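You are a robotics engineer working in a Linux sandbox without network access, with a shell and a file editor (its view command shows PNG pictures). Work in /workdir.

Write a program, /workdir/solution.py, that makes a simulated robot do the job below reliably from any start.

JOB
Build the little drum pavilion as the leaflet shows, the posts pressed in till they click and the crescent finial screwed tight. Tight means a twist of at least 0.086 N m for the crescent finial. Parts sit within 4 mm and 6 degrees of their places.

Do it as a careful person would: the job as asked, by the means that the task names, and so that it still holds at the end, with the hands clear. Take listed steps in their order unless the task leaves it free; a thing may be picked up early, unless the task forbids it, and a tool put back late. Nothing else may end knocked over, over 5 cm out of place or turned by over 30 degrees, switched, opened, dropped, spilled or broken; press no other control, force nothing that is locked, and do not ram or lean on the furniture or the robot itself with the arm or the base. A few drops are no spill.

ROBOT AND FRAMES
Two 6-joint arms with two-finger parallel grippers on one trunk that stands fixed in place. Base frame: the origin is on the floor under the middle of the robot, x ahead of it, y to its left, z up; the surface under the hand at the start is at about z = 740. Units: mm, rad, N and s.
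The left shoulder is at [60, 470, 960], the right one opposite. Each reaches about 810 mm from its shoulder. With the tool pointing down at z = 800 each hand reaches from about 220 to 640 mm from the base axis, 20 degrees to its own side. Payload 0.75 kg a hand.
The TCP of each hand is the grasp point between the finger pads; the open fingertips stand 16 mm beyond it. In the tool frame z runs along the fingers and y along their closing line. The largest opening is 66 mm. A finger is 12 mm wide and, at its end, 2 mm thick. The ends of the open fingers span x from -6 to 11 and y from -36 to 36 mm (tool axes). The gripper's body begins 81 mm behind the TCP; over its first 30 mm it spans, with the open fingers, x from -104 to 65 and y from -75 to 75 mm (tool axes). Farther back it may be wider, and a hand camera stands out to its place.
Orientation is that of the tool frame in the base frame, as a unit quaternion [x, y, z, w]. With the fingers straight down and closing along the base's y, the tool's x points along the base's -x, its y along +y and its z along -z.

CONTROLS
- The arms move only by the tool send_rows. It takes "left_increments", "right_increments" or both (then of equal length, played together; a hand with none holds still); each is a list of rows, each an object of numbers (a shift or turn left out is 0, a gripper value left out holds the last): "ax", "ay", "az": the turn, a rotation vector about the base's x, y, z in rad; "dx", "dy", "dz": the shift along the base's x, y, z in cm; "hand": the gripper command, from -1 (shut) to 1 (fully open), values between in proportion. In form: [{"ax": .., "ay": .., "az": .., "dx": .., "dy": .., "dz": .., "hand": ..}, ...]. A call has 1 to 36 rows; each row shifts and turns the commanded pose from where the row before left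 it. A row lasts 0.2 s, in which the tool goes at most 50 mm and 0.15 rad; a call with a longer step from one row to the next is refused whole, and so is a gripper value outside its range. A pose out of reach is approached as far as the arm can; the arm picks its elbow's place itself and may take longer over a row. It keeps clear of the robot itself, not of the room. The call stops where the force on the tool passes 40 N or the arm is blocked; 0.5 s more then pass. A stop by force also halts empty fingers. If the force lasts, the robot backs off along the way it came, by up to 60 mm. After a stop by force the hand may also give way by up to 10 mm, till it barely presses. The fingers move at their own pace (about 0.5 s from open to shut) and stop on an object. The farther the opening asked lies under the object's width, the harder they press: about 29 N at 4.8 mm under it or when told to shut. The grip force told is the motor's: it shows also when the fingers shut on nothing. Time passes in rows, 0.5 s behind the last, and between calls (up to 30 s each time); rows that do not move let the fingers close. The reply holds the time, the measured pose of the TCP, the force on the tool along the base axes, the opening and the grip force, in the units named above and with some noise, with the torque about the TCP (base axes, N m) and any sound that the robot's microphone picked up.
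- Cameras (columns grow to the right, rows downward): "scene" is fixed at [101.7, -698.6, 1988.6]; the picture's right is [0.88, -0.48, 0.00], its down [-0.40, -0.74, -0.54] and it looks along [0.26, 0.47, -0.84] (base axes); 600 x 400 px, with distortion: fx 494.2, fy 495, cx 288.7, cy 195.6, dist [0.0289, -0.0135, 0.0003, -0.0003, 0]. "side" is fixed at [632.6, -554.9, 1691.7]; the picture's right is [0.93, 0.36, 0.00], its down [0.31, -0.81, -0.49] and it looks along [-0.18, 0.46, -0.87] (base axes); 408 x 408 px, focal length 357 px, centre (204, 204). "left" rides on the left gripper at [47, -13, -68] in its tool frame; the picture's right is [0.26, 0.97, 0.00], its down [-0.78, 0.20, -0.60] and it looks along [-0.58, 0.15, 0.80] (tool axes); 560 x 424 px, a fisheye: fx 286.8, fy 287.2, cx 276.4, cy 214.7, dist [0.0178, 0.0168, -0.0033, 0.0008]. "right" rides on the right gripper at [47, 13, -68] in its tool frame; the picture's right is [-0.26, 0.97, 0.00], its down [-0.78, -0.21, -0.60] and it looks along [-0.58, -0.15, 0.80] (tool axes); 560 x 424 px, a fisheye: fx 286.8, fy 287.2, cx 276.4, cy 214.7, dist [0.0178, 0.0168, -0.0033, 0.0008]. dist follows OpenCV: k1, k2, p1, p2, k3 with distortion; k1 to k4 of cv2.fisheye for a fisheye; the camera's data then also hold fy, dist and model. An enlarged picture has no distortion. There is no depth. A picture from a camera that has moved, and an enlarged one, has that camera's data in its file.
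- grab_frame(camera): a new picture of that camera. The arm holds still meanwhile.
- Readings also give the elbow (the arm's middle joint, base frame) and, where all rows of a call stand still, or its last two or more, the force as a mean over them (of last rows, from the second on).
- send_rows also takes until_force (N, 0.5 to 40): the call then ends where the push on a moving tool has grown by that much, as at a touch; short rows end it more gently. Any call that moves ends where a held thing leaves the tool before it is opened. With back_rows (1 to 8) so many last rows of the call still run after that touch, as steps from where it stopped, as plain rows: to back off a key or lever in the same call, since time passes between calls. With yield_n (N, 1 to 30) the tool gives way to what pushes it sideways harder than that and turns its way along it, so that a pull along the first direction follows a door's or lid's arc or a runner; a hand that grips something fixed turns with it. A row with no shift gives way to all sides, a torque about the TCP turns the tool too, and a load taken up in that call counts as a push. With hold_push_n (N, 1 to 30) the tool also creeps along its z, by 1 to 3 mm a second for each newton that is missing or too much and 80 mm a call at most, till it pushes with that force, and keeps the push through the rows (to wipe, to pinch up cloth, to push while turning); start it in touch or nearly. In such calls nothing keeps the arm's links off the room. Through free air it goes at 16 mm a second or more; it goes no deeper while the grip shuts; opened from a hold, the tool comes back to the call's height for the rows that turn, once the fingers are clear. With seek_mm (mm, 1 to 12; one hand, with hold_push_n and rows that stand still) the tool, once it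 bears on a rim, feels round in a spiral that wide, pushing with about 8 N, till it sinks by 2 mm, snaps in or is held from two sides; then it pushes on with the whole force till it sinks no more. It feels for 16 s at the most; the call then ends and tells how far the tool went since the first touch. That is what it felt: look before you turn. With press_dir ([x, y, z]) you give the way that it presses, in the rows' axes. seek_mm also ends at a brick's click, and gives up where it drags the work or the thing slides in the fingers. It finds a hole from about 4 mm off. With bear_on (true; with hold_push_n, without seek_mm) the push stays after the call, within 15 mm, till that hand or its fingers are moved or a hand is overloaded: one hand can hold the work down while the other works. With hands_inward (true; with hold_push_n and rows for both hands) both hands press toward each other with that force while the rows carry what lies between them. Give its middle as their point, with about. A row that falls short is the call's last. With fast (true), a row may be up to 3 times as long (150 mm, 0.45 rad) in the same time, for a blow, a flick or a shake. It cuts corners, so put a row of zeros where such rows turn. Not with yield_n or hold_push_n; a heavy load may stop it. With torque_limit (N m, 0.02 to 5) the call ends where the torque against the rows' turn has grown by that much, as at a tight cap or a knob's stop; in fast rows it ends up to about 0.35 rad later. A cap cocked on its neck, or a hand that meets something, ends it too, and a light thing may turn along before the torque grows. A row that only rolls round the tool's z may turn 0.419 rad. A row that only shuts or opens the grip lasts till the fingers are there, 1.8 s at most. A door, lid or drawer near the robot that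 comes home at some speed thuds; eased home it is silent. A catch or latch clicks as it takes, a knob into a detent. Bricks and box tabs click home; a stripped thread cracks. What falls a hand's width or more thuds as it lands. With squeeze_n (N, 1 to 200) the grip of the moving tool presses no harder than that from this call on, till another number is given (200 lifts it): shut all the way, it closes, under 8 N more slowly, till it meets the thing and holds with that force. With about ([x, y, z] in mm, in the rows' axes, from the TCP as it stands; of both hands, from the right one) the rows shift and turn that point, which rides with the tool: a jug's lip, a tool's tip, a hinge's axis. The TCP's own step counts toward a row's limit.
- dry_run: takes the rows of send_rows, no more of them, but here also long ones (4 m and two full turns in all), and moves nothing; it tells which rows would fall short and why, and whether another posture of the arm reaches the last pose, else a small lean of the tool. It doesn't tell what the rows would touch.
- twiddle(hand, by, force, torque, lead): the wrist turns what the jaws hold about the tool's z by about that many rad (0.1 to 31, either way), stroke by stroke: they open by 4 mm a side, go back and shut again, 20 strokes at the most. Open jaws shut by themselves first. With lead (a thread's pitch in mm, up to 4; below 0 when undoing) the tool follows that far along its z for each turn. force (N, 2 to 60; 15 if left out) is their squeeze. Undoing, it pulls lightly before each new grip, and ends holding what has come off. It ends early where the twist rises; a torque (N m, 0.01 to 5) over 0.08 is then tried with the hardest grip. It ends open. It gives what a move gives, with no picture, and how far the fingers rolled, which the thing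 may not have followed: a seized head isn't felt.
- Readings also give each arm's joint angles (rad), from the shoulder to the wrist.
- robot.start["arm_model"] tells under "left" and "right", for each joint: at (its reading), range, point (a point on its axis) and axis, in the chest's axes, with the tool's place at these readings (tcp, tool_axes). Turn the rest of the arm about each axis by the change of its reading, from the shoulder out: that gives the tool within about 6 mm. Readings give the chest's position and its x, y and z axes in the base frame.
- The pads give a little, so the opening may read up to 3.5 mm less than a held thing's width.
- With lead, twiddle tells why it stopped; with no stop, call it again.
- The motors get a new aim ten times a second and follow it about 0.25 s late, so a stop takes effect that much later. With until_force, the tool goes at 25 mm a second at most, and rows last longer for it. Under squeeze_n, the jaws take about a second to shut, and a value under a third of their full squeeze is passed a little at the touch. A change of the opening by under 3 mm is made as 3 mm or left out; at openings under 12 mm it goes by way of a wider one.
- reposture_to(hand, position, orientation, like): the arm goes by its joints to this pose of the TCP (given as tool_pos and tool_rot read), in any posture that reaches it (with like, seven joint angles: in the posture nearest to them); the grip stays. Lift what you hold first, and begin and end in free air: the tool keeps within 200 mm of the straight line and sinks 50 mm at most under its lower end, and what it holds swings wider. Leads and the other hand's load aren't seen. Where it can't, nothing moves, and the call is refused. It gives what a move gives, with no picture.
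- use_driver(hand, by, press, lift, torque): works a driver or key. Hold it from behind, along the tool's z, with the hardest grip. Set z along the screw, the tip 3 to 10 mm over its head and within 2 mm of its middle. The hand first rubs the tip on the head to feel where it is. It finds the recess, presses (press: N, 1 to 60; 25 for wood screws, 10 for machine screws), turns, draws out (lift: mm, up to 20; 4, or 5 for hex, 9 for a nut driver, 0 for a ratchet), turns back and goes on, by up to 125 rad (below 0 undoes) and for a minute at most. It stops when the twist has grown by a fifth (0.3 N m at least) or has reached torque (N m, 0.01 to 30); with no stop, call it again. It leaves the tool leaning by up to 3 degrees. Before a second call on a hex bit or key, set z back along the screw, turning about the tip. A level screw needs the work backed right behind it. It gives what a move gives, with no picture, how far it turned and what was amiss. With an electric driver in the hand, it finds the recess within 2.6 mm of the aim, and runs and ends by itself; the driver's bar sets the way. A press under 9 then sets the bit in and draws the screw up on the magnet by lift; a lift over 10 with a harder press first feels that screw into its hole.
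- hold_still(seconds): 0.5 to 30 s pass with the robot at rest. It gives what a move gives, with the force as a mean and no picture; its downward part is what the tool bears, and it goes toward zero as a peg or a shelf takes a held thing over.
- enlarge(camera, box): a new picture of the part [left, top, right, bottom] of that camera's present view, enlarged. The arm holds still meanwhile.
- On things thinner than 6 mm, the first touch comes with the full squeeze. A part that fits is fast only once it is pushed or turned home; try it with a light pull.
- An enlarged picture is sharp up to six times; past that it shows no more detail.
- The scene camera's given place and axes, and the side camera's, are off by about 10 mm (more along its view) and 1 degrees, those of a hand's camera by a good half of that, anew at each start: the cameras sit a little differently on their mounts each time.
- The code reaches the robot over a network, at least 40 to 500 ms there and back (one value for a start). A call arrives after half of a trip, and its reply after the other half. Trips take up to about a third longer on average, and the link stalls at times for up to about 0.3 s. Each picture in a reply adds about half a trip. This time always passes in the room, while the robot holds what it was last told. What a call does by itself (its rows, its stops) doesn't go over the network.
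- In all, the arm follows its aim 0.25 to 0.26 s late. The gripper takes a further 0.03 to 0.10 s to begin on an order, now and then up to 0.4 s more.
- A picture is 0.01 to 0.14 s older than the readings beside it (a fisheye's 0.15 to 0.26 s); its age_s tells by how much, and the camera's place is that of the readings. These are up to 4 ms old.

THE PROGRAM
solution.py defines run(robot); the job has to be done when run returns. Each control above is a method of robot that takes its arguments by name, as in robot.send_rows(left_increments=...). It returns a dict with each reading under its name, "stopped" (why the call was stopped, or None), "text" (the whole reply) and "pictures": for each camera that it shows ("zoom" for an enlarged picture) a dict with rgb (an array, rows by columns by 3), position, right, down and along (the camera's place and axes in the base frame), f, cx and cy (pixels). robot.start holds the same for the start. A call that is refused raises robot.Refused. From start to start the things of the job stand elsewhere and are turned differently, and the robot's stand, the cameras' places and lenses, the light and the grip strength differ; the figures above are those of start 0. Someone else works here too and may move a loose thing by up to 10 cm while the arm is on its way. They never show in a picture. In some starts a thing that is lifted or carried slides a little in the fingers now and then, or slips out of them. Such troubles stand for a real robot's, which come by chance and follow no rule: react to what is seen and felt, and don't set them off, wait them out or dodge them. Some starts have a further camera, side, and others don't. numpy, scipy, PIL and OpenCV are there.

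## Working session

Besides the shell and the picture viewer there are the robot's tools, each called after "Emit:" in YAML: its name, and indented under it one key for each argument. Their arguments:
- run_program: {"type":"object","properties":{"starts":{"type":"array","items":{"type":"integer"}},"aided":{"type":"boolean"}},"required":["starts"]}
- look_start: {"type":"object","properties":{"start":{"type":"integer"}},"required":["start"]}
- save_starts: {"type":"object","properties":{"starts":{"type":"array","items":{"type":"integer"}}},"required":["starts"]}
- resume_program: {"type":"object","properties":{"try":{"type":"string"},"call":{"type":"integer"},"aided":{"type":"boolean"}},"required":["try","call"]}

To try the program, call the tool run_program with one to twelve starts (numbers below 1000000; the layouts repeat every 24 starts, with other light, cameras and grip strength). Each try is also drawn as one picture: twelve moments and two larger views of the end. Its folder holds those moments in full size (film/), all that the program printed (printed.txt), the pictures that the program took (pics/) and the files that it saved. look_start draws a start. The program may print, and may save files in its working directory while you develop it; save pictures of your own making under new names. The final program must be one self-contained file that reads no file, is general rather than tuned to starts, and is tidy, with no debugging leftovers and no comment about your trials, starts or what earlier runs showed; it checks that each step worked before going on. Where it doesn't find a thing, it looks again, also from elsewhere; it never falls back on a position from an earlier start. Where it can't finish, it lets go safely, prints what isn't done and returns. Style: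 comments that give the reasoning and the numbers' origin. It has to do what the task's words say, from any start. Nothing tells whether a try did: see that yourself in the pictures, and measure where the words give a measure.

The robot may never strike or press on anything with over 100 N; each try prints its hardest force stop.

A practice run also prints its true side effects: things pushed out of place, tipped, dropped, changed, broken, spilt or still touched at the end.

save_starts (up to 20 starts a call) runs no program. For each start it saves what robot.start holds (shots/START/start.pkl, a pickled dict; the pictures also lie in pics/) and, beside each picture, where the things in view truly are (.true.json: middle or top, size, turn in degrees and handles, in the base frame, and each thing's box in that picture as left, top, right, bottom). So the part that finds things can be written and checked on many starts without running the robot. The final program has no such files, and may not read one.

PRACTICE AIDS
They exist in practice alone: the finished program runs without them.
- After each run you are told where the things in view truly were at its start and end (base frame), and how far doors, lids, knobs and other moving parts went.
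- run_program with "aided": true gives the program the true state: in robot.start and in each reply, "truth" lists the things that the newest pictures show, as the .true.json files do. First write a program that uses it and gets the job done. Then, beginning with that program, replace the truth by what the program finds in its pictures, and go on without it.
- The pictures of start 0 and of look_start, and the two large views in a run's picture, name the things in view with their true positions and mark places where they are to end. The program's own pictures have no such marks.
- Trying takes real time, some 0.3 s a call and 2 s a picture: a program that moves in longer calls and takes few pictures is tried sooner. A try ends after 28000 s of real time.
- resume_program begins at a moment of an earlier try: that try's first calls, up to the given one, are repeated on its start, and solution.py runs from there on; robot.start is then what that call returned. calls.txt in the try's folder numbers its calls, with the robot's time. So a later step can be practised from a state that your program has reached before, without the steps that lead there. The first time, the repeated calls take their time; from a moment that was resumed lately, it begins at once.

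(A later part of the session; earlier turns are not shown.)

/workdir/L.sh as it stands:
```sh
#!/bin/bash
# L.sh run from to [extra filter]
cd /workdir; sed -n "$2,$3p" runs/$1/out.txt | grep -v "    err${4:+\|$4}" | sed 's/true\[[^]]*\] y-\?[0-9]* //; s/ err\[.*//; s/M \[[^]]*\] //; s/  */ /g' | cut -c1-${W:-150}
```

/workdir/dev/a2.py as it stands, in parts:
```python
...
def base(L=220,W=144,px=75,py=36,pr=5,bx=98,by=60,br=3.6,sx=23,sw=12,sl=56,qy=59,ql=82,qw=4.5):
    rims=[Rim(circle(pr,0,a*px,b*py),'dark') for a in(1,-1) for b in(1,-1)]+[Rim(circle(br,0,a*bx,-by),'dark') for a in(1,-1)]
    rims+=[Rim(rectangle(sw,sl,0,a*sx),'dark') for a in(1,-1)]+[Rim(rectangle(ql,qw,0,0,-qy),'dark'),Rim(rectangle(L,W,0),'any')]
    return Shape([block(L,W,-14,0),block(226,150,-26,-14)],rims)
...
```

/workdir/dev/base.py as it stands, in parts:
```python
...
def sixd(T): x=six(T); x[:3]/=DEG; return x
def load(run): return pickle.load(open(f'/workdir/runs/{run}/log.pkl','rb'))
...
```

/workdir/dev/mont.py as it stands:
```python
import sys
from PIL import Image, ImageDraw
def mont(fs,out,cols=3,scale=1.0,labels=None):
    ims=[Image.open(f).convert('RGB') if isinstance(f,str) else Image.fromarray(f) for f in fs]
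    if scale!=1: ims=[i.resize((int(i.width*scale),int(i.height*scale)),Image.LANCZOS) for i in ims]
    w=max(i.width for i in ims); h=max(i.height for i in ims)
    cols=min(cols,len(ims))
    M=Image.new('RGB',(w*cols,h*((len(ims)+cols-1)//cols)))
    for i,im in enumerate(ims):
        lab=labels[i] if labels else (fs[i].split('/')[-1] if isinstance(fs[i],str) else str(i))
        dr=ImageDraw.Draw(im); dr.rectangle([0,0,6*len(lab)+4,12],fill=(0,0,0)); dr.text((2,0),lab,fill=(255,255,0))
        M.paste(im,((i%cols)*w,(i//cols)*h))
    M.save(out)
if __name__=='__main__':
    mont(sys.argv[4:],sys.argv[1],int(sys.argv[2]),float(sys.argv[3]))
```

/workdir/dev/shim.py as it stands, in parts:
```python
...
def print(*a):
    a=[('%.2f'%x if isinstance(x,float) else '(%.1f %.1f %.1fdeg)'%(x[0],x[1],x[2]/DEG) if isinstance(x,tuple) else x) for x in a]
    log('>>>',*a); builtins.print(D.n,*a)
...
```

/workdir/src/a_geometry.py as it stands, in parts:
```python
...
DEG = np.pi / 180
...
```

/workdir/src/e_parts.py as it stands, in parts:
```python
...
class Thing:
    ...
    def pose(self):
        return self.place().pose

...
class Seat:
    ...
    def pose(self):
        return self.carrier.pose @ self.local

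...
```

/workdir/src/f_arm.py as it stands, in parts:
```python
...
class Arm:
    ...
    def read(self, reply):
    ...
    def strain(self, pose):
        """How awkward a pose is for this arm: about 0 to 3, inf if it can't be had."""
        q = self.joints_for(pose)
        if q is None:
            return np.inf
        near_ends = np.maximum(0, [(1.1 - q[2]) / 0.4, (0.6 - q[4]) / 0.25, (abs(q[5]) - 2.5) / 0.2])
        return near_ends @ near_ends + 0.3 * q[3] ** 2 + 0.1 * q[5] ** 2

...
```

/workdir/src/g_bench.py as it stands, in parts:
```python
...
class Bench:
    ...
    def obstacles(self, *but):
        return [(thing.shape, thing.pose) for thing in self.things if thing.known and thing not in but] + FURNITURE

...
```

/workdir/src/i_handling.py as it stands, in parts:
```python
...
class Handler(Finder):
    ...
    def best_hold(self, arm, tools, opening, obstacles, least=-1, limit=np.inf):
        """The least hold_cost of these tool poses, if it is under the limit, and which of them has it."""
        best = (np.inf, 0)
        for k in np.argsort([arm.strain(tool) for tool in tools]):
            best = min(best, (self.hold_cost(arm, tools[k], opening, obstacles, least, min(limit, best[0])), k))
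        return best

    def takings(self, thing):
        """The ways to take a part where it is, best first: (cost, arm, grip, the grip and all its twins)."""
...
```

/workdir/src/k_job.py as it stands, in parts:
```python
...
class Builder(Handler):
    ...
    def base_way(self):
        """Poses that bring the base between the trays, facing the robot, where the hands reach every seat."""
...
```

Emit:
run_program:
  starts: [0,1,5,6,10,11,17,19]
  aided: true

```text
start 0: the program ran to its end; ended at 1456 s after 898 calls; force stops 0; side effects: none; picture: runs/030_start0/film.png
truly, at the start (base frame, mm): drum stand base middle [420.0, -99.0, 753.0], turned 165.0 degrees; drum cradle middle [506.0, 283.0, 783.0], turned -80.0 degrees; drum cradle middle [516.0, 223.0, 783.0], turned -80.0 degrees; little drum middle [419.0, 442.0, 767.0], turned 17.0 degrees; front plaque middle [414.0, 120.0, 768.0], turned -80.0 degrees; drum beater middle [526.0, 159.0, 785.0], turned -80.0 degrees; drum beater middle [535.0, 110.0, 785.0], turned -80.0 degrees; roof beam middle [352.0, -380.0, 754.0], turned -90.0 degrees; roof beam middle [404.0, -380.0, 754.0], turned -90.0 degrees; little roof middle [567.0, -380.0, 794.0], turned -90.0 degrees; little dome middle [429.0, -242.0, 758.0], turned -168.0 degrees; dark post middle [601.0, 304.0, 819.0], turned -80.0 degrees; dark post middle [610.0, 249.0, 819.0], turned -80.0 degrees; dark post middle [619.0, 195.0, 819.0], turned -80.0 degrees; dark post middle [628.0, 141.0, 819.0], turned -80.0 degrees; crescent finial middle [452.0, -392.0, 765.0], turned 115.0 degrees
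truly, at the end (base frame, mm): drum stand base middle [376.0, -97.0, 753.0], turned -117.0 degrees; drum cradle middle [387.0, -77.0, 787.0], turned -117.0 degrees; drum cradle middle [366.0, -118.0, 787.0], turned -117.0 degrees; little drum middle [377.0, -97.0, 835.0], turned -117.0 degrees; front plaque middle [324.0, -70.0, 772.0], turned -117.0 degrees; drum beater middle [368.0, 18.0, 789.0], turned -102.0 degrees; drum beater middle [278.0, -156.0, 789.0], turned -102.0 degrees; roof beam middle [408.0, -114.0, 885.0], turned -118.0 degrees; roof beam middle [345.0, -80.0, 885.0], turned -118.0 degrees; little roof middle [376.0, -98.0, 930.0], turned -119.0 degrees; little dome middle [376.0, -97.0, 954.0], turned 83.0 degrees; dark post middle [378.0, -14.0, 821.0], turned -133.0 degrees; dark post middle [442.0, -46.0, 821.0], turned -162.0 degrees; dark post middle [310.0, -147.0, 821.0], turned -148.0 degrees; dark post middle [374.0, -180.0, 821.0], turned -132.0 degrees; crescent finial middle [376.0, -98.0, 984.0], turned 39.0 degrees
883 the finial is tight: 0.16 N m

start 1: the program ran to its end; ended at 1508 s after 967 calls; force stops 0; side effects: none; picture: runs/030_start1/film.png
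truly, at the start (base frame, mm): drum stand base middle [527.0, 86.0, 753.0], turned 8.0 degrees; drum cradle middle [587.0, 484.0, 783.0], turned -90.0 degrees; drum cradle middle [587.0, 424.0, 783.0], turned -90.0 degrees; little drum middle [428.0, 468.0, 774.0], turned -106.0 degrees; front plaque middle [469.0, 339.0, 768.0], turned -90.0 degrees; drum beater middle [587.0, 359.0, 785.0], turned -90.0 degrees; drum beater middle [586.0, 309.0, 785.0], turned -90.0 degrees; roof beam middle [428.0, -195.0, 754.0], turned -91.0 degrees; roof beam middle [480.0, -196.0, 754.0], turned -91.0 degrees; little roof middle [619.0, -303.0, 794.0], turned -89.0 degrees; little dome middle [554.0, -81.0, 761.0], turned -95.0 degrees; dark post middle [685.0, 488.0, 819.0], turned -90.0 degrees; dark post middle [684.0, 433.0, 819.0], turned -90.0 degrees; dark post middle [684.0, 378.0, 819.0], turned -90.0 degrees; dark post middle [684.0, 323.0, 819.0], turned -90.0 degrees; crescent finial middle [528.0, -201.0, 765.0], turned 166.0 degrees
truly, at the end (base frame, mm): drum stand base middle [452.0, 92.0, 753.0], turned -104.0 degrees; drum cradle middle [458.0, 113.0, 787.0], turned -104.0 degrees; drum cradle middle [447.0, 69.0, 787.0], turned -104.0 degrees; little drum middle [453.0, 92.0, 835.0], turned 76.0 degrees; front plaque middle [394.0, 105.0, 772.0], turned -104.0 degrees; drum beater middle [416.0, 201.0, 789.0], turned -119.0 degrees; drum beater middle [370.0, 11.0, 789.0], turned -134.0 degrees; roof beam middle [487.0, 83.0, 885.0], turned -104.0 degrees; roof beam middle [417.0, 100.0, 885.0], turned -104.0 degrees; little roof middle [452.0, 92.0, 930.0], turned -105.0 degrees; little dome middle [451.0, 92.0, 954.0], turned -81.0 degrees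; dark post middle [435.0, 173.0, 821.0], turned -134.0 degrees; dark post middle [505.0, 156.0, 821.0], turned 151.0 degrees; dark post middle [399.0, 27.0, 821.0], turned -104.0 degrees; dark post middle [469.0, 10.0, 821.0], turned -149.0 degrees; crescent finial middle [452.0, 92.0, 984.0], turned -128.0 degrees
360 put in a beater: the beater sits askew
949 the finial is tight: 0.16 N m

start 5: the program ran to its end; ended at 1391 s after 1033 calls; force stops 0; side effects: none; picture: runs/030_start5/film.png
truly, at the start (base frame, mm): drum stand base middle [392.0, -109.0, 753.0], turned 71.0 degrees; drum cradle middle [487.0, 293.0, 783.0], turned -88.0 degrees; drum cradle middle [490.0, 233.0, 783.0], turned -88.0 degrees; little drum middle [376.0, 264.0, 774.0], turned -88.0 degrees; front plaque middle [376.0, 144.0, 768.0], turned -88.0 degrees; drum beater middle [492.0, 168.0, 785.0], turned -88.0 degrees; drum beater middle [494.0, 118.0, 785.0], turned -88.0 degrees; roof beam middle [331.0, -393.0, 754.0], turned -64.0 degrees; roof beam middle [404.0, -380.0, 754.0], turned -90.0 degrees; little roof middle [567.0, -380.0, 794.0], turned -90.0 degrees; little dome middle [457.0, -330.0, 761.0], turned -90.0 degrees; dark post middle [585.0, 302.0, 819.0], turned -88.0 degrees; dark post middle [587.0, 247.0, 819.0], turned -88.0 degrees; dark post middle [589.0, 192.0, 819.0], turned -88.0 degrees; dark post middle [591.0, 137.0, 819.0], turned -88.0 degrees; crescent finial middle [445.0, -412.0, 765.0], turned -89.0 degrees
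truly, at the end (base frame, mm): drum stand base middle [360.0, -64.0, 753.0], turned -93.0 degrees; drum cradle middle [362.0, -41.0, 787.0], turned -93.0 degrees; drum cradle middle [359.0, -87.0, 787.0], turned -93.0 degrees; little drum middle [361.0, -65.0, 835.0], turned -93.0 degrees; front plaque middle [301.0, -61.0, 772.0], turned -93.0 degrees; drum beater middle [306.0, 38.0, 789.0], turned -108.0 degrees; drum beater middle [294.0, -157.0, 789.0], turned -79.0 degrees; roof beam middle [396.0, -66.0, 885.0], turned -94.0 degrees; roof beam middle [324.0, -62.0, 885.0], turned -94.0 degrees; little roof middle [360.0, -64.0, 930.0], turned -95.0 degrees; little dome middle [360.0, -64.0, 954.0], turned -19.0 degrees; dark post middle [329.0, 13.0, 821.0], turned -93.0 degrees; dark post middle [401.0, 9.0, 821.0], turned 132.0 degrees; dark post middle [320.0, -137.0, 821.0], turned -173.0 degrees; dark post middle [392.0, -141.0, 821.0], turned -140.0 degrees; crescent finial middle [360.0, -64.0, 984.0], turned -118.0 degrees
139 put in a cradle: the left arm doesn't reach
307 put in a beater: the beater sits askew
432 put in a post: the post didn't click
532 put in a post: the post didn't click
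552 put in a post: the post didn't click
566 put in a post: the post didn't click
585 put in a post: the post didn't click
1017 the finial is tight: 0.20 N m

start 6: the program ran to its end; ended at 713 s after 485 calls; force stops 0; side effects: none; picture: runs/030_start6/film.png
truly, at the start (base frame, mm): drum stand base middle [484.0, 83.0, 753.0], turned 16.0 degrees; drum cradle middle [512.0, 481.0, 783.0], turned -82.0 degrees; drum cradle middle [520.0, 422.0, 783.0], turned -82.0 degrees; little drum middle [404.0, 441.0, 774.0], turned -82.0 degrees; front plaque middle [416.0, 321.0, 768.0], turned -82.0 degrees; drum beater middle [529.0, 357.0, 785.0], turned -82.0 degrees; drum beater middle [536.0, 308.0, 785.0], turned -82.0 degrees; roof beam middle [359.0, -184.0, 754.0], turned 81.0 degrees; roof beam middle [398.0, -188.0, 754.0], turned -92.0 degrees; little roof middle [561.0, -193.0, 794.0], turned -92.0 degrees; little dome middle [462.0, -85.0, 761.0], turned -69.0 degrees; dark post middle [608.0, 500.0, 819.0], turned -82.0 degrees; dark post middle [615.0, 445.0, 819.0], turned -82.0 degrees; dark post middle [623.0, 391.0, 819.0], turned -82.0 degrees; dark post middle [631.0, 336.0, 819.0], turned -82.0 degrees; crescent finial middle [456.0, -226.0, 765.0], turned -4.0 degrees
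truly, at the end (base frame, mm): drum stand base middle [372.0, 98.0, 753.0], turned -87.0 degrees; drum cradle middle [372.0, 120.0, 787.0], turned 93.0 degrees; drum cradle middle [374.0, 74.0, 787.0], turned -87.0 degrees; little drum middle [373.0, 97.0, 835.0], turned -87.0 degrees; front plaque middle [313.0, 94.0, 772.0], turned 93.0 degrees; drum beater middle [308.0, 192.0, 789.0], turned -118.0 degrees; drum beater middle [317.0, -3.0, 789.0], turned -132.0 degrees; roof beam middle [359.0, -184.0, 754.0], turned 81.0 degrees; roof beam middle [398.0, -187.0, 754.0], turned -92.0 degrees; little roof middle [561.0, -193.0, 794.0], turned -92.0 degrees; little dome middle [462.0, -85.0, 761.0], turned -69.0 degrees; dark post middle [332.0, 171.0, 821.0], turned -132.0 degrees; dark post middle [404.0, 174.0, 821.0], turned 138.0 degrees; dark post middle [340.0, 21.0, 821.0], turned -162.0 degrees; dark post middle [412.0, 25.0, 821.0], turned -162.0 degrees; crescent finial middle [456.0, -226.0, 765.0], turned -4.0 degrees
245 put in a beater: the beater sits askew
471 put in a beam: the right arm was stopped: out of reach
473 put in a beam: the right arm was stopped: out of reach
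475 put in a beam: the right arm was stopped: out of reach
477 put in a beam: the right arm was stopped: out of reach
479 put in a beam: the right arm was stopped: out of reach
479 Giving up: no success in 5 tries. Not done: put in a beam; put in a beam; put in a roof; put in a dome; put in a finial; screw the finial tight; check the pavilion

start 10: the program ran to its end; ended at 1696 s after 1057 calls; force stops 0; side effects: none; picture: runs/030_start10/film.png
truly, at the start (base frame, mm): drum stand base middle [471.0, -38.0, 753.0], turned 155.0 degrees; drum cradle middle [496.0, 331.0, 783.0], turned -94.0 degrees; drum cradle middle [492.0, 271.0, 783.0], turned -94.0 degrees; little drum middle [367.0, 369.0, 774.0], turned 12.0 degrees; front plaque middle [369.0, 195.0, 768.0], turned -94.0 degrees; drum beater middle [487.0, 206.0, 785.0], turned -94.0 degrees; drum beater middle [484.0, 157.0, 785.0], turned -94.0 degrees; roof beam middle [340.0, -325.0, 754.0], turned -93.0 degrees; roof beam middle [392.0, -327.0, 754.0], turned -93.0 degrees; little roof middle [555.0, -335.0, 794.0], turned -93.0 degrees; little dome middle [367.0, -192.0, 759.0], turned 11.0 degrees; dark post middle [594.0, 329.0, 819.0], turned -94.0 degrees; dark post middle [590.0, 274.0, 819.0], turned -94.0 degrees; dark post middle [586.0, 219.0, 819.0], turned -94.0 degrees; dark post middle [582.0, 164.0, 819.0], turned -94.0 degrees; crescent finial middle [436.0, -307.0, 765.0], turned -164.0 degrees
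truly, at the end (base frame, mm): drum stand base middle [364.0, -11.0, 753.0], turned -93.0 degrees; drum cradle middle [366.0, 12.0, 787.0], turned -93.0 degrees; drum cradle middle [363.0, -34.0, 787.0], turned -93.0 degrees; little drum middle [365.0, -11.0, 835.0], turned -93.0 degrees; front plaque middle [305.0, -9.0, 772.0], turned -93.0 degrees; drum beater middle [309.0, 90.0, 789.0], turned -108.0 degrees; drum beater middle [298.0, -105.0, 789.0], turned -138.0 degrees; roof beam middle [399.0, -13.0, 885.0], turned 86.0 degrees; roof beam middle [328.0, -9.0, 885.0], turned -94.0 degrees; little roof middle [364.0, -12.0, 930.0], turned -95.0 degrees; little dome middle [364.0, -11.0, 954.0], turned 7.0 degrees; dark post middle [333.0, 66.0, 821.0], turned -123.0 degrees; dark post middle [405.0, 62.0, 821.0], turned 131.0 degrees; dark post middle [324.0, -84.0, 821.0], turned -170.0 degrees; dark post middle [396.0, -88.0, 821.0], turned -128.0 degrees; crescent finial middle [364.0, -12.0, 984.0], turned -112.0 degrees
404 put in a beater: the beater sits askew
525 put in a post: the post didn't click
731 put in a dome: the dome isn't where it was
1041 the finial is tight: 0.20 N m

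start 11: the program ran to its end; ended at 1344 s after 875 calls; force stops 0; side effects: none; picture: runs/030_start11/film.png
truly, at the start (base frame, mm): drum stand base middle [445.0, -46.0, 753.0], turned 146.0 degrees; drum cradle middle [459.0, 332.0, 783.0], turned -89.0 degrees; drum cradle middle [460.0, 272.0, 783.0], turned -89.0 degrees; little drum middle [330.0, 368.0, 774.0], turned -140.0 degrees; front plaque middle [345.0, 185.0, 768.0], turned -89.0 degrees; drum beater middle [462.0, 207.0, 785.0], turned -89.0 degrees; drum beater middle [463.0, 157.0, 785.0], turned -89.0 degrees; roof beam middle [286.0, -317.0, 754.0], turned 100.0 degrees; roof beam middle [342.0, -341.0, 754.0], turned -88.0 degrees; little roof middle [504.0, -335.0, 794.0], turned -88.0 degrees; little dome middle [393.0, -289.0, 761.0], turned -88.0 degrees; dark post middle [556.0, 339.0, 819.0], turned -89.0 degrees; dark post middle [558.0, 284.0, 819.0], turned -89.0 degrees; dark post middle [559.0, 229.0, 819.0], turned -89.0 degrees; dark post middle [560.0, 174.0, 819.0], turned -89.0 degrees; crescent finial middle [393.0, -330.0, 765.0], turned 1.0 degrees
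truly, at the end (base frame, mm): drum stand base middle [360.0, -17.0, 753.0], turned -92.0 degrees; drum cradle middle [361.0, 6.0, 787.0], turned -92.0 degrees; drum cradle middle [360.0, -40.0, 787.0], turned -92.0 degrees; little drum middle [360.0, -17.0, 835.0], turned 88.0 degrees; front plaque middle [301.0, -15.0, 772.0], turned -92.0 degrees; drum beater middle [304.0, 83.0, 789.0], turned -104.0 degrees; drum beater middle [297.0, -113.0, 789.0], turned -129.0 degrees; roof beam middle [324.0, -16.0, 885.0], turned 87.0 degrees; roof beam middle [396.0, -19.0, 885.0], turned -93.0 degrees; little roof middle [359.0, -18.0, 930.0], turned -94.0 degrees; little dome middle [359.0, -18.0, 954.0], turned 33.0 degrees; dark post middle [326.0, 59.0, 821.0], turned -123.0 degrees; dark post middle [398.0, 57.0, 821.0], turned -137.0 degrees; dark post middle [321.0, -91.0, 821.0], turned 178.0 degrees; dark post middle [393.0, -93.0, 821.0], turned -152.0 degrees; crescent finial middle [359.0, -18.0, 984.0], turned 62.0 degrees
250 put in a beater: the beater sits askew
302 put in a beater: the beater sits askew
324 put in a beater: the beater sits askew
858 the finial is tight: 0.19 N m

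start 17: the program ran to its end; ended at 318 s after 220 calls; force stops 0; side effects: none; picture: runs/030_start17/film.png
truly, at the start (base frame, mm): drum stand base middle [418.0, -82.0, 753.0], turned -98.0 degrees; drum cradle middle [517.0, 285.0, 783.0], turned -89.0 degrees; drum cradle middle [519.0, 225.0, 783.0], turned -89.0 degrees; little drum middle [405.0, 258.0, 774.0], turned -89.0 degrees; front plaque middle [403.0, 137.0, 768.0], turned -89.0 degrees; drum beater middle [520.0, 160.0, 785.0], turned -89.0 degrees; drum beater middle [521.0, 110.0, 785.0], turned -89.0 degrees; roof beam middle [348.0, -339.0, 754.0], turned 91.0 degrees; roof beam middle [394.0, -401.0, 754.0], turned -103.0 degrees; little roof middle [563.0, -391.0, 794.0], turned -95.0 degrees; little dome middle [419.0, -243.0, 758.0], turned 161.0 degrees; dark post middle [615.0, 292.0, 819.0], turned -89.0 degrees; dark post middle [616.0, 237.0, 819.0], turned -89.0 degrees; dark post middle [617.0, 182.0, 819.0], turned -89.0 degrees; dark post middle [618.0, 127.0, 819.0], turned -89.0 degrees; crescent finial middle [459.0, -355.0, 765.0], turned -124.0 degrees
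truly, at the end (base frame, mm): drum stand base middle [381.0, -72.0, 753.0], turned -102.0 degrees; drum cradle middle [518.0, 285.0, 783.0], turned -89.0 degrees; drum cradle middle [519.0, 224.0, 789.0], turned -88.0 degrees; little drum middle [406.0, 257.0, 774.0], turned -89.0 degrees; front plaque middle [404.0, 137.0, 768.0], turned -89.0 degrees; drum beater middle [521.0, 160.0, 785.0], turned -89.0 degrees; drum beater middle [522.0, 110.0, 785.0], turned -89.0 degrees; roof beam middle [348.0, -339.0, 754.0], turned 91.0 degrees; roof beam middle [394.0, -401.0, 754.0], turned -103.0 degrees; little roof middle [563.0, -391.0, 794.0], turned -95.0 degrees; little dome middle [419.0, -243.0, 758.0], turned 161.0 degrees; dark post middle [616.0, 292.0, 819.0], turned -89.0 degrees; dark post middle [617.0, 237.0, 819.0], turned -89.0 degrees; dark post middle [618.0, 182.0, 819.0], turned -89.0 degrees; dark post middle [619.0, 127.0, 819.0], turned -89.0 degrees; crescent finial middle [459.0, -355.0, 765.0], turned -124.0 degrees
213 put in a cradle: the cradle can't be put in as it is held
214 put in a cradle: the cradle can't be put in as it is held
214 put in a cradle: the cradle can't be put in as it is held
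214 put in a cradle: the cradle can't be put in as it is held
214 put in a cradle: the cradle can't be put in as it is held
214 Giving up: no success in 5 tries. Not done: put in a cradle; put in a cradle; put in a drum; put in a plaque; put in a beater; put in a beater; put in a post; put in a post; put in a post; put in a post; check the parts on the base; put in a beam; put in a beam; put in a roof; put in a dome; put in a finial; screw the finial tight; check the pavilion

start 19: the program ran to its end; ended at 721 s after 436 calls; force stops 0; side effects: none; picture: runs/030_start19/film.png
truly, at the start (base frame, mm): drum stand base middle [496.0, 74.0, 753.0], turned 156.0 degrees; drum cradle middle [571.0, 436.0, 783.0], turned -85.0 degrees; drum cradle middle [576.0, 376.0, 783.0], turned -85.0 degrees; little drum middle [436.0, 460.0, 774.0], turned -22.0 degrees; front plaque middle [466.0, 281.0, 768.0], turned -85.0 degrees; drum beater middle [582.0, 311.0, 785.0], turned -85.0 degrees; drum beater middle [586.0, 261.0, 785.0], turned -85.0 degrees; roof beam middle [392.0, -188.0, 754.0], turned -95.0 degrees; roof beam middle [444.0, -193.0, 754.0], turned -95.0 degrees; little roof middle [606.0, -208.0, 794.0], turned -95.0 degrees; little dome middle [506.0, -128.0, 761.0], turned 17.0 degrees; dark post middle [668.0, 449.0, 819.0], turned -85.0 degrees; dark post middle [673.0, 394.0, 819.0], turned -85.0 degrees; dark post middle [677.0, 339.0, 819.0], turned -85.0 degrees; dark post middle [682.0, 284.0, 819.0], turned -85.0 degrees; crescent finial middle [492.0, -248.0, 765.0], turned 85.0 degrees
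truly, at the end (base frame, mm): drum stand base middle [423.0, 74.0, 753.0], turned -125.0 degrees; drum cradle middle [436.0, 93.0, 787.0], turned -125.0 degrees; drum cradle middle [409.0, 56.0, 787.0], turned -125.0 degrees; little drum middle [422.0, 74.0, 835.0], turned -125.0 degrees; front plaque middle [375.0, 108.0, 772.0], turned -125.0 degrees; drum beater middle [430.0, 188.0, 789.0], turned -111.0 degrees; drum beater middle [317.0, 29.0, 789.0], turned -140.0 degrees; roof beam middle [392.0, -188.0, 754.0], turned -95.0 degrees; roof beam middle [444.0, -193.0, 754.0], turned -95.0 degrees; little roof middle [606.0, -208.0, 794.0], turned -95.0 degrees; little dome middle [506.0, -128.0, 761.0], turned 17.0 degrees; dark post middle [436.0, 156.0, 821.0], turned -154.0 degrees; dark post middle [495.0, 115.0, 821.0], turned 129.0 degrees; dark post middle [350.0, 33.0, 821.0], turned -94.0 degrees; dark post middle [409.0, -8.0, 821.0], turned -140.0 degrees; crescent finial middle [492.0, -248.0, 765.0], turned 85.0 degrees
265 put in a beater: the beater sits askew
434 put in a beam: no grip for the beam
434 put in a beam: no grip for the beam
434 put in a beam: no grip for the beam
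434 put in a beam: no grip for the beam
434 put in a beam: no grip for the beam
434 Giving up: no success in 5 tries. Not done: put in a beam; put in a beam; put in a roof; put in a dome; put in a finial; screw the finial tight; check the pavilion
```

```bash
cd /workdir; grep -n "STEP\|>>>" runs/030_start6/out.txt | cut -c1-100 | tail -12; W=420 ./L.sh 030_start6 $(grep -n "STEP put in a beam" runs/030_start6/out.txt | head -1 | cut -d: -f1) 2000 | head -8; echo; grep -n "STEP\|>>>" runs/030_start17/out.txt | cut -c1-100 | head -6;  W=170 ./L.sh 030_start17 $(grep -n "STEP set the base" runs/030_start17/out.txt | head -1 | cut -d: -f1) 2000 | grep "drag_base\|relax\|go/\|REF" | grep -v "move/drag\|set_open" | head -40
```

```text
547:STEP put in a post 303 t444
618:STEP put in a post 341 t489
675:STEP put in a post 373 t535
732:STEP put in a post 405 t581
802:STEP check the parts on the base 442 t637
825:STEP put in a beam 453 t650
852:>>> put in a beam: the right arm was stopped: out of reach
855:>>> put in a beam: the right arm was stopped: out of reach
858:>>> put in a beam: the right arm was stopped: out of reach
861:>>> put in a beam: the right arm was stopped: out of reach
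864:>>> put in a beam: the right arm was stopped: out of reach
865:>>> Giving up: no success in 5 tries. Not done: put in a beam; put in a beam; put in a roof; put
STEP put in a beam 453 t650
#454 t652 r anchor/grasp 0 p [285.2 -86.9 880.0] F [-1.3 -0.9 -0.9] o 66.0 0.0 
#455 t659 r go/grasp 31 p [ 402.2 -136.3 824.7] F [0.3 1.2 1.7] o 27.9 0.1 
 v456 r beam ok 0.94/163/0.8 d [-1.0 0.8 -0.2 -0.8 0.1 1.7] T0
#457 t661 r move/grasp 4 p [ 400.3 -155.6 801.3] F [ 7.3 10.6 -4.3] o 27.9 0.1 
 v458 r beam ok 0.97/178/0.4 d [-0.1 0.1 -0.0 -0.3 -0.1 0.2] T0
#459 t663 r move/grasp 4 p [ 399.7 -169.9 784.7] F [ 6.8 8.3 -4.3] o 27.9 0.0 
 v460 r beam ok 0.98/191/0.5 d [-0.2 -0.0 -0.1 0.1 -0.1 -0.0] T0

1:STEP find the parts 0 t0
31:STEP keep the drum from rolling 30 t44
32:STEP set the base in reach 30 t44
153:STEP put in a cradle 114 t177
296:>>> put in a cradle: the cradle can't be put in as it is held
299:>>> put in a cradle: the cradle can't be put in as it is held
#31 t69 l go/park 9 p [ 353.2 305.0 1067.7] F [1.0 0.5 1.7] o 65.9 0.1 
#32 t74 r go/drag_base 18 p [420.8 -88.2 823.4] F [-4.3 -3.5 2.2] o 41.0 0.1 
#40 t83 r drag_base/set_base 7 p [391.0 -80.1 777.0] F [10.4 8.8 -3.3] o 34.6 20.7 
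#41 t84 r anchor/relax 0 p [391.1 -79.9 776.9] F [ 3.0 2.6 -2.8] o 34.6 21.0 
#45 t90 l go/park 6 p [ 353.2 303.3 1067.6] F [-3.1 1.6 -1.7] o 65.9 0.1 
#46 t92 r go/drag_base 6 p [390.5 -79.6 822.2] F [-4.9 -5.7 -0.1] o 40.6 0.1 
#54 t101 r drag_base/set_base 5 p [390.4 -81.0 777.2] F [ 9.6 5.3 -4.8] o 34.6 20.9 
#55 t102 r anchor/relax 0 p [390.4 -80.8 777.2] F [ 2.5 4.6 -4.0] o 34.6 21.2 
#59 t108 l go/park 5 p [ 354.2 302.6 1068.9] F [-4.2 2.7 -2.6] o 65.9 0.0 
#60 t110 r go/drag_base 6 p [388.8 -80.1 822.0] F [-3.7 -3.5 1.3] o 40.6 0.0 
#68 t119 r drag_base/set_base 5 p [389.5 -80.9 777.1] F [ 7.5 2.9 -5.4] o 34.6 20.7 
#69 t120 r anchor/relax 0 p [389.6 -80.8 777.1] F [ 3.5 3.6 -2.9] o 34.6 21.1 
#73 t126 l go/park 5 p [ 355.1 302.7 1069.5] F [-2.4 0.5 -1.6] o 65.9 0.0 
#74 t128 r go/drag_base 6 p [388.8 -80.3 821.9] F [-4.0 -4.2 0.3] o 40.6 0.1 
#82 t137 r drag_base/set_base 5 p [390.3 -82.0 776.5] F [10.5 5.0 -5.2] o 34.6 21.3 
#83 t138 r anchor/relax 0 p [390.4 -81.8 776.5] F [ 2.6 2.7 -2.2] o 34.6 21.7 
#87 t144 l go/park 6 p [ 352.9 303.6 1069.2] F [ 4.6 -2.5 2.0] o 65.9 0.2 
#88 t146 r go/drag_base 5 p [389.1 -81.6 824.4] F [ 1.4 2.4 -2.5] o 40.6 0.0 
#96 t154 r drag_base/set_base 5 p [388.6 -81.1 776.6] F [ 1.8 -2.6 -9.5] o 34.6 21.5 
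#97 t155 r anchor/relax 0 p [388.2 -80.5 776.8] F [ 1.3 1.9 -1.1] o 34.6 20.9 
#101 t162 l go/park 5 p [ 351.9 304.2 1069.4] F [ 2.3 -0.8 1.0] o 65.9 0.2 
#102 t164 r go/drag_base 6 p [387.5 -79.4 822.4] F [-3.7 -3.6 0.5] o 40.6 0.0 
#110 t172 r drag_base/set_base 5 p [387.1 -81.2 776.8] F [ 3.1 -2.6 5.9] o 34.6 21.2 
#111 t173 r anchor/relax 0 p [387.2 -81.0 776.8] F [ 1.7 2.9 -0.3] o 34.6 20.3 
#115 t180 l go/park 5 p [ 353.9 302.9 1067.4] F [-3.6 2.4 -2.3] o 65.9 0.0 
#116 t181 r go/drag_base 6 p [386.3 -79.9 822.2] F [-3.6 -3.0 0.0] o 40.6 0.0 
#124 t190 r drag_base/set_base 5 p [386.7 -81.0 776.8] F [-1.8 -7.4 2.3] o 34.6 20.7 
#125 t191 r anchor/relax 0 p [386.8 -80.9 776.8] F [ 2.4 2.2 -0.2] o 34.6 21.0 
#129 t197 l go/park 5 p [ 355.3 302.3 1068.5] F [-1.6 0.8 -0.6] o 65.9 0.1 
#130 t199 r go/drag_base 6 p [386.7 -81.3 822.3] F [ 4.7 5.8 -2.5] o 40.6 0.1 
#138 t208 r drag_base/set_base 5 p [387.4 -81.3 776.5] F [-1.0 -6.3 3.2] o 34.6 21.1 
#139 t209 r anchor/relax 0 p [387.5 -81.2 776.4] F [ 2.0 2.3 -1.1] o 34.6 20.6 
#143 t215 l go/park 5 p [ 355.6 302.2 1068.4] F [-0.8 0.9 0.1] o 65.9 0.2 
#144 t217 r go/drag_base 6 p [386.5 -80.7 821.7] F [-3.4 -2.6 1.0] o 40.6 0.0 
#152 t225 r drag_base/set_base 5 p [387.0 -81.2 777.0] F [-4.6 -9.5 3.6] o 34.6 21.2 
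#153 t226 r anchor/relax 0 p [387.1 -81.1 776.9] F [ 2.1 3.1 -0.8] o 34.6 21.4 
#157 t232 l go/park 5 p [ 355.9 302.1 1068.0] F [-0.3 0.9 1.1] o 65.9 0.1 
#158 t234 r go/drag_base 6 p [385.9 -81.1 822.1] F [ 5.8 6.9 -1.7] o 40.6 0.2 
#166 t243 r drag_base/set_base 5 p [387.1 -81.1 776.1] F [-4.8 -9.3 1.2] o 34.6 20.3 
#167 t244 r anchor/relax 0 p [387.2 -81.0 776.1] F [ 1.7 1.2 -1.5] o 34.6 21.1 
```

```bash
cd /workdir && sed -n 838,858p runs/030_start6/out.txt | grep -v "    err" | cut -c1-520; echo; sed -n 36,75p runs/030_start17/out.txt | cut -c1-230
```

```text
  v462 r beam ok 0.92/208/0.4 d [ 0.0  0.1 -0.1 -0.1  0.0  0.2] true[ 398 -188  754] y-92 T0 err[-0.6  0.1  1.2]
#463 t666 r move/grasp 3 p [ 399.7 -183.2  768.4] F [-5.2 -6.4  2.0] M [0.17, -0.11, 0.04] o 27.9 0.0  
  v464 r beam ok 0.92/202/0.3 d [ 0.0  0.0 -0.1 -0.1  0.1 -0.1] true[ 398 -188  754] y-92 T0 err[-0.7  0.1  1.2]
#465 t668 r move/grasp 3 p [ 399.4 -183.3  767.9] F [-4.2 -4.2  1.4] M [0.08, -0.12, 0.08] o 27.9 0.1  
#466 t669 r set_opening/grasp 1 p [ 399.1 -183.3  767.9] F [-2.1 -0.5  1.9] M [-0.09, -0.09, -0.02] o 14.9 32.1  
#467 t671 r move/pick 8 p [ 399.6 -185.2  792.1] F [ 6.6  7.3 -3.9] M [0.13, -0.03, -0.01] o 14.9 31.9  
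  v468 r beam ok 0.95/129/0.2 d [-0.0  0.2 -0.1 -0.1  0.1  0.2] true[ 399 -190  779] y-92 T0 err[-1.2 -0.0  0.6]
#469 t676 l go/face 17 p [190.3 196.8 958.4] F [-0.6 -4.6 -0.3] M [0.09, -0.02, 0.18] o 65.4 0.1  
#470 t681 r go/insert 36 p [ 401.4 -184.1 1018.6] F [ 1.4  2.1 -2.6] M [0.16, -0.08, 0.1] o 14.9 31.7  ['right hand out of reach, approached as far as the arm can: row 9 (row 9: joint 5 at its end (1 is at the shoulder); short by 19.0 mm and 0.017 rad)']
#471 t682 r anchor/go 0 p [ 401.3 -184.1 1018.1] F [6.5 6.9 2.8] M [-0.14, 0.05, -0.09] o 14.9 31.9  
>>> put in a beam: the right arm was stopped: out of reach
#472 t684 r go/insert 36 p [ 401.3 -184.0 1018.0] F [-1.4 -1.5 -0.1] M [0.11, 0.0, 0.03] o 14.9 32.2  ['right hand out of reach, approached as far as the arm can: row 2 (row 2: joint 5 at its end (1 is at the shoulder); short by 8.0 mm and 0.0 rad)']
#473 t685 r anchor/go 0 p [ 401.1 -184.2 1016.9] F [3.5 2.1 0.5] M [-0.08, 0.02, -0.05] o 14.9 32.0  
>>> put in a beam: the right arm was stopped: out of reach
#474 t687 r go/insert 36 p [ 401.2 -184.3 1017.1] F [2.9 3.4 1.0] M [0.09, 0.01, 0.02] o 14.9 32.0  ['right hand out of reach, approached as far as the arm can: row 2 (row 2: joint 5 at its end (1 is at the shoulder); short by 7.0 mm and 0.0 rad)']
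#475 t688 r anchor/go 0 p [ 400.9 -184.3 1016.3] F [5.6 7.6 1.8] M [-0.14, 0.1, -0.09] o 14.9 31.7  
>>> put in a beam: the right arm was stopped: out of reach

    err [-1.7  3.3 -8.4  1.7  4.0 -5.6] tip [1.4 0.6 0.6] lag [-3.3 10.5  3.5 -1.8  7.1 -6.9] ++-+-+ q [0.78 0.77 1.17 0.09 1.23 0.91]
  v33 r base ok 0.91/153/0.9 d [-0.2  0.0 -0.1  1.5  2.3 -0.8] true[418 -82 753] y-98 T0 err[ 1.2 -1.4  0.0]
#34 t76 r move/drag_base 7 p [420.4 -90.5 796.9] F [-0.9 -0.1  2.6] M [-0.15, 0.08, 0.01] o 41.0 0.0  
    err [ 1.9 -0.9  2.6 -0.0  1.2  0.9] tip [-1.4  0.0 -0.2] lag [ 3.5  6.4  3.4 -3.6  4.3  2.2] -+++-- q [0.78 0.81 1.20 0.09 1.17 0.91]
  v35 r base ok 0.94/162/0.5 d [-0.1 -0.1  0.0  0.2  0.4 -0.5] true[418 -82 753] y-98 T0 err[ 1.1 -1.5  0.0]
#36 t78 r move/drag_base 3 p [421.2 -89.3 793.6] F [-4.0 -3.1  1.2] M [-0.08, 0.15, 0.0] o 41.0 0.0  
    err [ 3.1  1.3 -1.6 -0.3 -0.5  1.7] tip [-0.9  1.3 -0.3] lag [ 4.7  8.6 10.2 -3.8  2.6  3.0] -+-+-- q [0.78 0.82 1.19 0.09 1.16 0.91]
  v37 r base ok 0.94/159/0.4 d [-0.0 -0.1  0.0 -0.3 -0.0 -0.2] true[418 -82 753] y-98 T0 err[ 1.2 -1.5  0.0]
#38 t80 r move/drag_base 5 p [420.9 -90.6 777.3] F [0.1 0.8 3.2] M [-0.12, 0.12, 0.03] o 41.0 0.0  
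    err [ 1.5 -2.9  4.1  1.2  0.8 -5.1] tip [-1.4 -0.0  0.5] lag [ 3.1  4.4  4.8 -2.3  3.9 -3.8] -+++-- q [0.78 0.85 1.20 0.09 1.13 0.90]
#39 t81 r set_opening/drag_base 1 p [421.0 -90.4 777.1] F [0.2 0.3 7.8] M [-0.43, 0.02, 0.1] o 34.6 20.8  
#40 t83 r drag_base/set_base 7 p [391.0 -80.1 777.0] F [10.4  8.8 -3.3] M [-0.51, 0.19, 0.19] o 34.6 20.7  
#41 t84 r anchor/relax 0 p [391.1 -79.9 776.9] F [ 3.0  2.6 -2.8] M [-0.18, 0.25, 0.0] o 34.6 21.0  
#42 t85 r set_opening/drag_base 1 p [391.1 -79.9 777.0] F [ 2.4  0.9 -0.9] M [0.05, -0.03, -0.04] o 40.6 0.0  
#43 t88 r move/drag_base 9 p [389.4 -80.7 820.8] F [ 1.0  0.6 -4.0] M [0.12, -0.14, -0.02] o 40.6 0.0  
    err [-1.1  0.7  2.9  1.1 -0.1  2.2] tip [-0.4 -1.0 -1.1] lag [ 0.5 36.3 14.7 -2.4 -3.3  0.9] ---+++ q [0.84 0.72 1.28 0.08 1.17 1.04]
  v44 r base ok 0.91/154/0.2 d [-0.0 -0.0  0.2  0.2  1.5 -0.1] true[388 -71 753] y-101 T0 err[ 0.2 -1.3 -0.0]
#45 t90 l go/park 6 p [ 353.2  303.3 1067.6] F [-3.1  1.6 -1.7] M [-0.09, -0.04, -0.04] o 65.9 0.1  
    err [ 0.3 -1.6  4.3  4.3  0.3  3.0] tip [-1.4 -0.2 -0.8] lag [ 1.9  2.3 16.9  1.2 -2.9  1.7] -+-+++ q [ 0.56 -0.08  1.63 -0.06  1.58  0.18]
#46 t92 r go/drag_base 6 p [390.5 -79.6 822.2] F [-4.9 -5.7 -0.1] M [0.11, -0.15, 0.03] o 40.6 0.1  
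    err [ 2.2 -1.0  0.3  0.1  3.8 -0.0] tip [-1.4  0.2  0.4] lag [ 3.8  6.1 12.2 -3.4  0.5  1.3] -+-++- q [0.83 0.73 1.26 0.09 1.19 1.02]
  v47 r base ok 0.93/158/0.3 d [ 0.0 -0.1  0.1  0.2  0.0 -0.1] true[388 -71 753] y-101 T0 err[ 0.2 -1.4 -0.0]
#48 t95 r move/drag_base 7 p [391.8 -80.6 797.9] F [0.2 0.9 2.8] M [-0.15, 0.09, 0.04] o 40.6 0.0  
    err [-2.0 -4.4  4.4  5.3  0.2 -4.2] tip [-0.5 -0.6  1.2] lag [-0.4  2.7  5.1  1.8  3.3 -2.9] -+++-- q [0.83 0.77 1.28 0.10 1.13 1.02]
  v49 r base ok 0.93/157/0.1 d [ 0.0  0.0 -0.0 -0.0 -0.0 -0.0] true[388 -71 753] y-101 T0 err[ 0.2 -1.4 -0.0]
#50 t96 r move/drag_base 2 p [391.8 -81.1 793.2] F [-0.7 -0.9  2.5] M [-0.18, 0.08, 0.06] o 40.6 0.1  
    err [-2.4  0.3  1.8  4.7  2.7 -5.1] tip [-0.5 -1.0 -0.5] lag [-0.8  7.3  2.4  1.2  5.8 -6.4] -+++-+ q [0.83 0.78 1.28 0.10 1.13 1.02]
  v51 r base ok 0.93/157/0.2 d [ 0.0 -0.0  0.0  0.0  0.1 -0.1] true[388 -71 753] y-101 T0 err[ 0.2 -1.4 -0.0]
#52 t98 r move/drag_base 4 p [392.9 -80.3 777.6] F [0.9 1.7 2.2] M [-0.12, 0.17, 0.01] o 40.6 0.2  
    err [-2.0 -3.1  2.8  4.0 -2.2  2.7] tip [ 0.3 -0.1  0.9] lag [-0.4  3.9  3.3  0.5  0.9  1.4] -+++-+ q [0.83 0.81 1.28 0.10 1.09 1.02]
#53 t99 r set_opening/drag_base 1 p [392.9 -80.4 777.3] F [-1.7 -2.5  7.3] M [0.14, -0.21, 0.02] o 34.6 21.1  
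#54 t101 r drag_base/set_base 5 p [390.4 -81.0 777.2] F [ 9.6  5.3 -4.8] M [-0.02, 0.15, 0.14] o 34.6 20.9  
#55 t102 r anchor/relax 0 p [390.4 -80.8 777.2] F [ 2.5  4.6 -4.0] M [-0.07, 0.17, -0.02] o 34.6 21.2  
#56 t103 r set_opening/drag_base 1 p [390.4 -80.9 777.2] F [ 2.0  1.1 -0.4] M [-0.06, 0.07, 0.02] o 40.6 0.2  
#57 t106 r move/drag_base 9 p [388.7 -81.1 821.9] F [ 0.0  1.3 -3.3] M [0.08, -0.17, -0.01] o 40.6 0.1  
    err [ 0.3 -1.3  3.7  0.7 -1.6 -0.3] tip [-0.7 -0.3 -0.3] lag [-1.3 34.3 15.5 -2.9 -4.9 -1.6] +--+++ q [0.84 0.72 1.29 0.09 1.17 1.04]
  v58 r base ok 0.92/154/0.3 d [-0.0 -0.1  0.3  0.6 -0.1  0.2] true[386 -72 753] y-101 T0 err[-0.1 -1.2  0.0]
#59 t108 l go/park 5 p [ 354.2  302.6 1068.9] F [-4.2  2.7 -2.6] M [-0.09, -0.13, 0.0] o 65.9 0.0  
    err [ 0.6 -0.2 -1.5  2.9  1.1  3.0] tip [-0.4 -0.7  0.5] lag [-1.0  3.7 11.0 -0.2 -2.1  1.7] ++-+++ q [ 0.56 -0.07  1.63 -0.07  1.58  0.18]
#60 t110 r go/drag_base 6 p [388.8 -80.1 822.0] F [-3.7 -3.5  1.3] M [0.08, -0.11, -0.02] o 40.6 0.0  
```

```bash
cd /workdir && cat dev/base.py | head -50; ls runs/030_start17/*.pkl; cat dev/res.py
```

```text
import sys,glob,pickle,json,time
sys.path.insert(0,'/workdir/dev')
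from mont import mont
for _f in sorted(glob.glob('/workdir/src/[a-y]_*.py')): exec(compile(open(_f).read(),_f,'exec'))
np.set_printoptions(suppress=True,linewidth=220,precision=2)
cv2.setNumThreads(1)
import geo
def sixd(T): x=six(T); x[:3]/=DEG; return x
def load(run): return pickle.load(open(f'/workdir/runs/{run}/log.pkl','rb'))
def draw(pic,outs,im=None,k=1):
    im=(pic.rgb if im is None else im).copy()
    if k!=1: im=cv2.resize(im,None,fx=k,fy=k,interpolation=cv2.INTER_CUBIC)
    for o,c in outs:
        for u in o.pixels: cv2.circle(im,tuple(int(v) for v in np.rint(((u+.5)*k-.5)*16)),12,c,-1,cv2.LINE_AA,4)
    return im
def truths(L):
    out={}
    for t in L[0][2]['truth']: out.setdefault(t['name'].split()[-1],[]).append(t)
    return out
def tpose(t,z=None): return at(t['centre'][0],t['centre'][1],t['foot_top_z'][0] if z is None else z,t['yaw']*DEG)
def adj(T):
    R,p=T[:3,:3],T[:3,3]; A=np.zeros((6,6)); A[:3,:3]=A[3:,3:]=R; A[3:,:3]=np.cross(np.eye(3),p)@R; return A
def refine(shape_fn,p0,views,fixed=(),rounds=3,sig=3.,verbose=True):
    """views: [picture,guess,cov,screens,pose]; joint fit of the shape's numbers"""
    p=dict(p0); names=[k for k in p if k not in fixed]
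    from scipy.spatial import cKDTree
    for it in range(rounds):
        sh=shape_fn(**p); alt=[shape_fn(**dict(p,**{k:p[k]+.15})) for k in names]
        A=np.eye(len(names))/sig**2; b=np.array([p0[k]-p[k] for k in names])/sig**2; sup=[]
        for v in views:
            pic,guess,cov,scr=v[:4]
            f=Fit(pic,sh,guess,cov,scr); sup.append(f.support); v[4:]=[f]
            if f.support<.25: continue
            o=Outline(pic,sh,f.pose,scr,count=600); off=o.offsets(7 if it==0 else 3); ok=np.isfinite(off)
            J=np.einsum('ni,nij->nj',o.normals,o.slopes()); K=[]
            for a in alt:
                o2=Outline(pic,a,f.pose,(),count=3000,border=-20); d,i=cKDTree(o2.points).query(o.points)
                K.append(((o2.pixels[i]-o.pixels)*o2.normals[i]).sum(1)/.15*((o2.normals[i]*o.normals).sum(1)>.995))
            J=np.c_[J,np.array(K).T][ok]; off=off[ok]; w=1/(1+(off/(3 if it==0 else 1))**2)**2*4*.2
            H=(J.T*w)@J; g=(J.T*w)@off; H[:6,:6]+=inv(cov); g[:6]-=inv(cov)@six(inv(guess)@f.pose)
            S=H[6:,:6]@inv(H[:6,:6]); A+=H[6:,6:]-S@H[:6,6:]; b+=g[6:]-S@g[:6]
        d=np.linalg.solve(A,b)
        for k,x in zip(names,d): p[k]+=x
    if verbose: print(' '.join('%s=%.2f(%.2f)'%(k,p[k],s) for k,s in zip(names,np.sqrt(np.diag(inv(A))))),'support',np.array(sup))
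    return p
def loadpic(path,cam='right'):
    d=json.load(open(path[:-4]+'.json')); d['rgb']=cv2.imread(path)[...,::-1]; return Picture(d,cam)
runs/030_start17/ck_0.pkl
runs/030_start17/ck_114.pkl
runs/030_start17/ck_30.pkl
runs/030_start17/rec.pkl
def trial(robot):
    b=restore(robot,CK)
    try: b.build()
    except Defeat as e: print('DEFEAT',e)
    b.finish()
```

```bash
cd /workdir && export OMP_NUM_THREADS=1 OPENBLAS_NUM_THREADS=1 && cat > dev/ckl.py <<'E'
exec(open('/workdir/dev/base.py').read())
class UP_(pickle.Unpickler):
    def persistent_load(s,n): return None if n=='robot' else globals()[n]
def ck(run,n): return UP_(open(f'/workdir/runs/{run}/ck_{n}.pkl','rb')).load()
E
cat > tmp/c1.py <<'E'
exec(open('/workdir/dev/ckl.py').read())
for n in (30,114):
    b=ck('030_start17',n); w=b.base_way(); print(b.facing/DEG); 
    for p in w: print(sixd(p)[2:5])
b=ck('030_start19',434); print(b.facing/DEG,sixd(b.base.pose))
for t in b.others[:2]:
    T=b.takings(t); print(sixd(t.pose),[(round(c,1),a.hand,round(np.arccos(-g[2,2])/DEG)) for c,a,g,_ in T])
    for s in b.seats[10:12]:
        print([(round(min(a.strain(x) for x in s.pose@gs),1),round(b.best_hold(a,s.pose@gs,t.kind.opening,b.obstacles(t))[0],1)) for c,a,g,gs in T])
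E
python3 tmp/c1.py; grep -n "STEP" runs/030_start19/out.txt | head -5;  grep " base ok" runs/030_start19/out.txt | sed 's/.*true/true/; s/T0.*//' | uniq | head -20
```

```text
-100.0
[-96.22 421.26 -83.32]
[-96.22 405.97 -77.21]
[-96.22 390.68 -71.11]
[-96.22 375.39 -65.  ]
[-100.    375.39  -65.  ]
[-100.    375.39  -65.  ]
-100.0
[-100.62  383.52  -73.13]
[-100.62  373.15  -65.  ]
[-100.    373.15  -65.  ]
[-100.    373.15  -65.  ]
-119.99999999999999 [  -0.      0.01 -124.61  423.42   75.59  766.  ]
[   0.98   -2.95   85.88  395.83 -183.57  742.98] []
[]
[]
[   1.4     1.72   85.06  445.63 -189.07  748.88] [(np.float64(3.8), 'right', 0), (np.float64(4.0), 'right', 5), (np.float64(4.3), 'right', 10), (np.float64(4.6), 'right', 15), (np.float64(5.0), 'right', 20), (np.float64(5.4), 'right', 25), (np.float64(5.9), 'right', 30), (np.float64(6.4), 'right', 35), (np.float64(7.0), 'right', 40), (np.float64(7.6), 'right', 45), (np.float64(8.2), 'right', 50)]
[(inf, inf), (inf, inf), (inf, inf), (inf, inf), (np.float64(2.2), inf), (np.float64(0.7), np.float64(1.0)), (np.float64(0.1), np.float64(0.2)), (np.float64(0.0), np.float64(0.0)), (np.float64(0.0), np.float64(0.0)), (np.float64(0.6), np.float64(0.7)), (np.float64(2.0), np.float64(3.1))]
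[(inf, inf), (inf, inf), (inf, inf), (inf, inf), (np.float64(2.5), inf), (np.float64(0.7), np.float64(1.1)), (np.float64(0.2), np.float64(0.3)), (np.float64(0.0), np.float64(0.0)), (np.float64(0.0), np.float64(0.0)), (np.float64(0.6), np.float64(0.7)), (np.float64(1.9), np.float64(3.0))]
1:STEP find the parts 0 t0
31:STEP keep the drum from rolling 29 t50
61:STEP set the base in reach 49 t100
102:STEP put in a cradle 77 t156
170:STEP put in a cradle 113 t209
true[496  74 753] y156 
true[423  74 753] y-131 
true[423  74 753] y-125 
```

```bash
cd /workdir && export OMP_NUM_THREADS=1 OPENBLAS_NUM_THREADS=1 && cat > tmp/c2.py <<'E'
exec(open('/workdir/dev/ckl.py').read())
R=pickle.load(open('runs/030_start6/rec.pkl','rb'))
for n in (467,470,472):
    print(R[n][0],R[n][2]['right_joint angles'])
print([j['range'] for j in R[0][2]['arm_model']['right']['joints']] if 'joints' in R[0][2]['arm_model']['right'] else R[0][2]['arm_model']['right'])
print([j['range'] for j in R[0][2]['arm_model']['left']['joints']] if 'joints' in R[0][2]['arm_model']['right'] else '')
mx=[]
for f in glob.glob('runs/03*/rec.pkl')+glob.glob('runs/028*/rec.pkl'):
    for name,k,r in pickle.load(open(f,'rb')):
        if isinstance(r,dict) and 'left_joint angles' in r: mx+= [r['left_joint angles'],r['right_joint angles']]
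print(np.min(mx,0),np.max(mx,0))
E
python3 tmp/c2.py | cut -c1-900
```

```text
send_rows [0.871, 0.944, 0.0, 1.127, -0.394, 1.665, 2.583]
send_rows [0.873, 0.728, 0.0, 0.757, -0.501, 2.196, 2.311]
send_rows [0.873, 0.728, 0.0, 0.761, -0.499, 2.194, 2.313]
{'at': [0.98018, 0.62535, 0.0, 0.98506, 0.0, 1.54863, 0.97512], 'range': [[-3.05433, 3.05433], [-1.81514, 1.22173], [0.0, 0.0], [0.03491, 3.10669], [-3.05433, 3.05433], [-1.8326, 2.19911], [-3.05433, 3.05433]], 'point': [[60.0, -470.0, -48.0], [60.0, -470.0, 0.0], [60.0, -470.0, 0.0], [184.7, -284.0, 208.3], [296.0, -118.0, 200.4], [351.6, -35.0, 196.4], [350.6, -36.6, 91.7]], 'axis': [[0.0, 0.0, 1.0], [-0.8306, 0.5569, 0.0], [0.0, 0.0, 0.0], [-0.8306, 0.5569, 0.0], [0.5564, 0.83, -0.0397], [-0.8306, 0.5569, 0.0], [-0.0097, -0.0146, -0.9998]], 'slides': [False, False, False, False, False, False, False], 'tcp': [349.7, -37.9, -3.3], 'tool_axes': [[-1.0, -0.0042, 0.009], [-0.0043, 0.9999, -0.0145], [-0.0089, -0.0145, -0.9999]]}

[-0.36 -0.57  0.    0.6  -1.25  0.33 -2.68] [1.69 1.11 0.   2.58 1.85 2.2  2.61]
```

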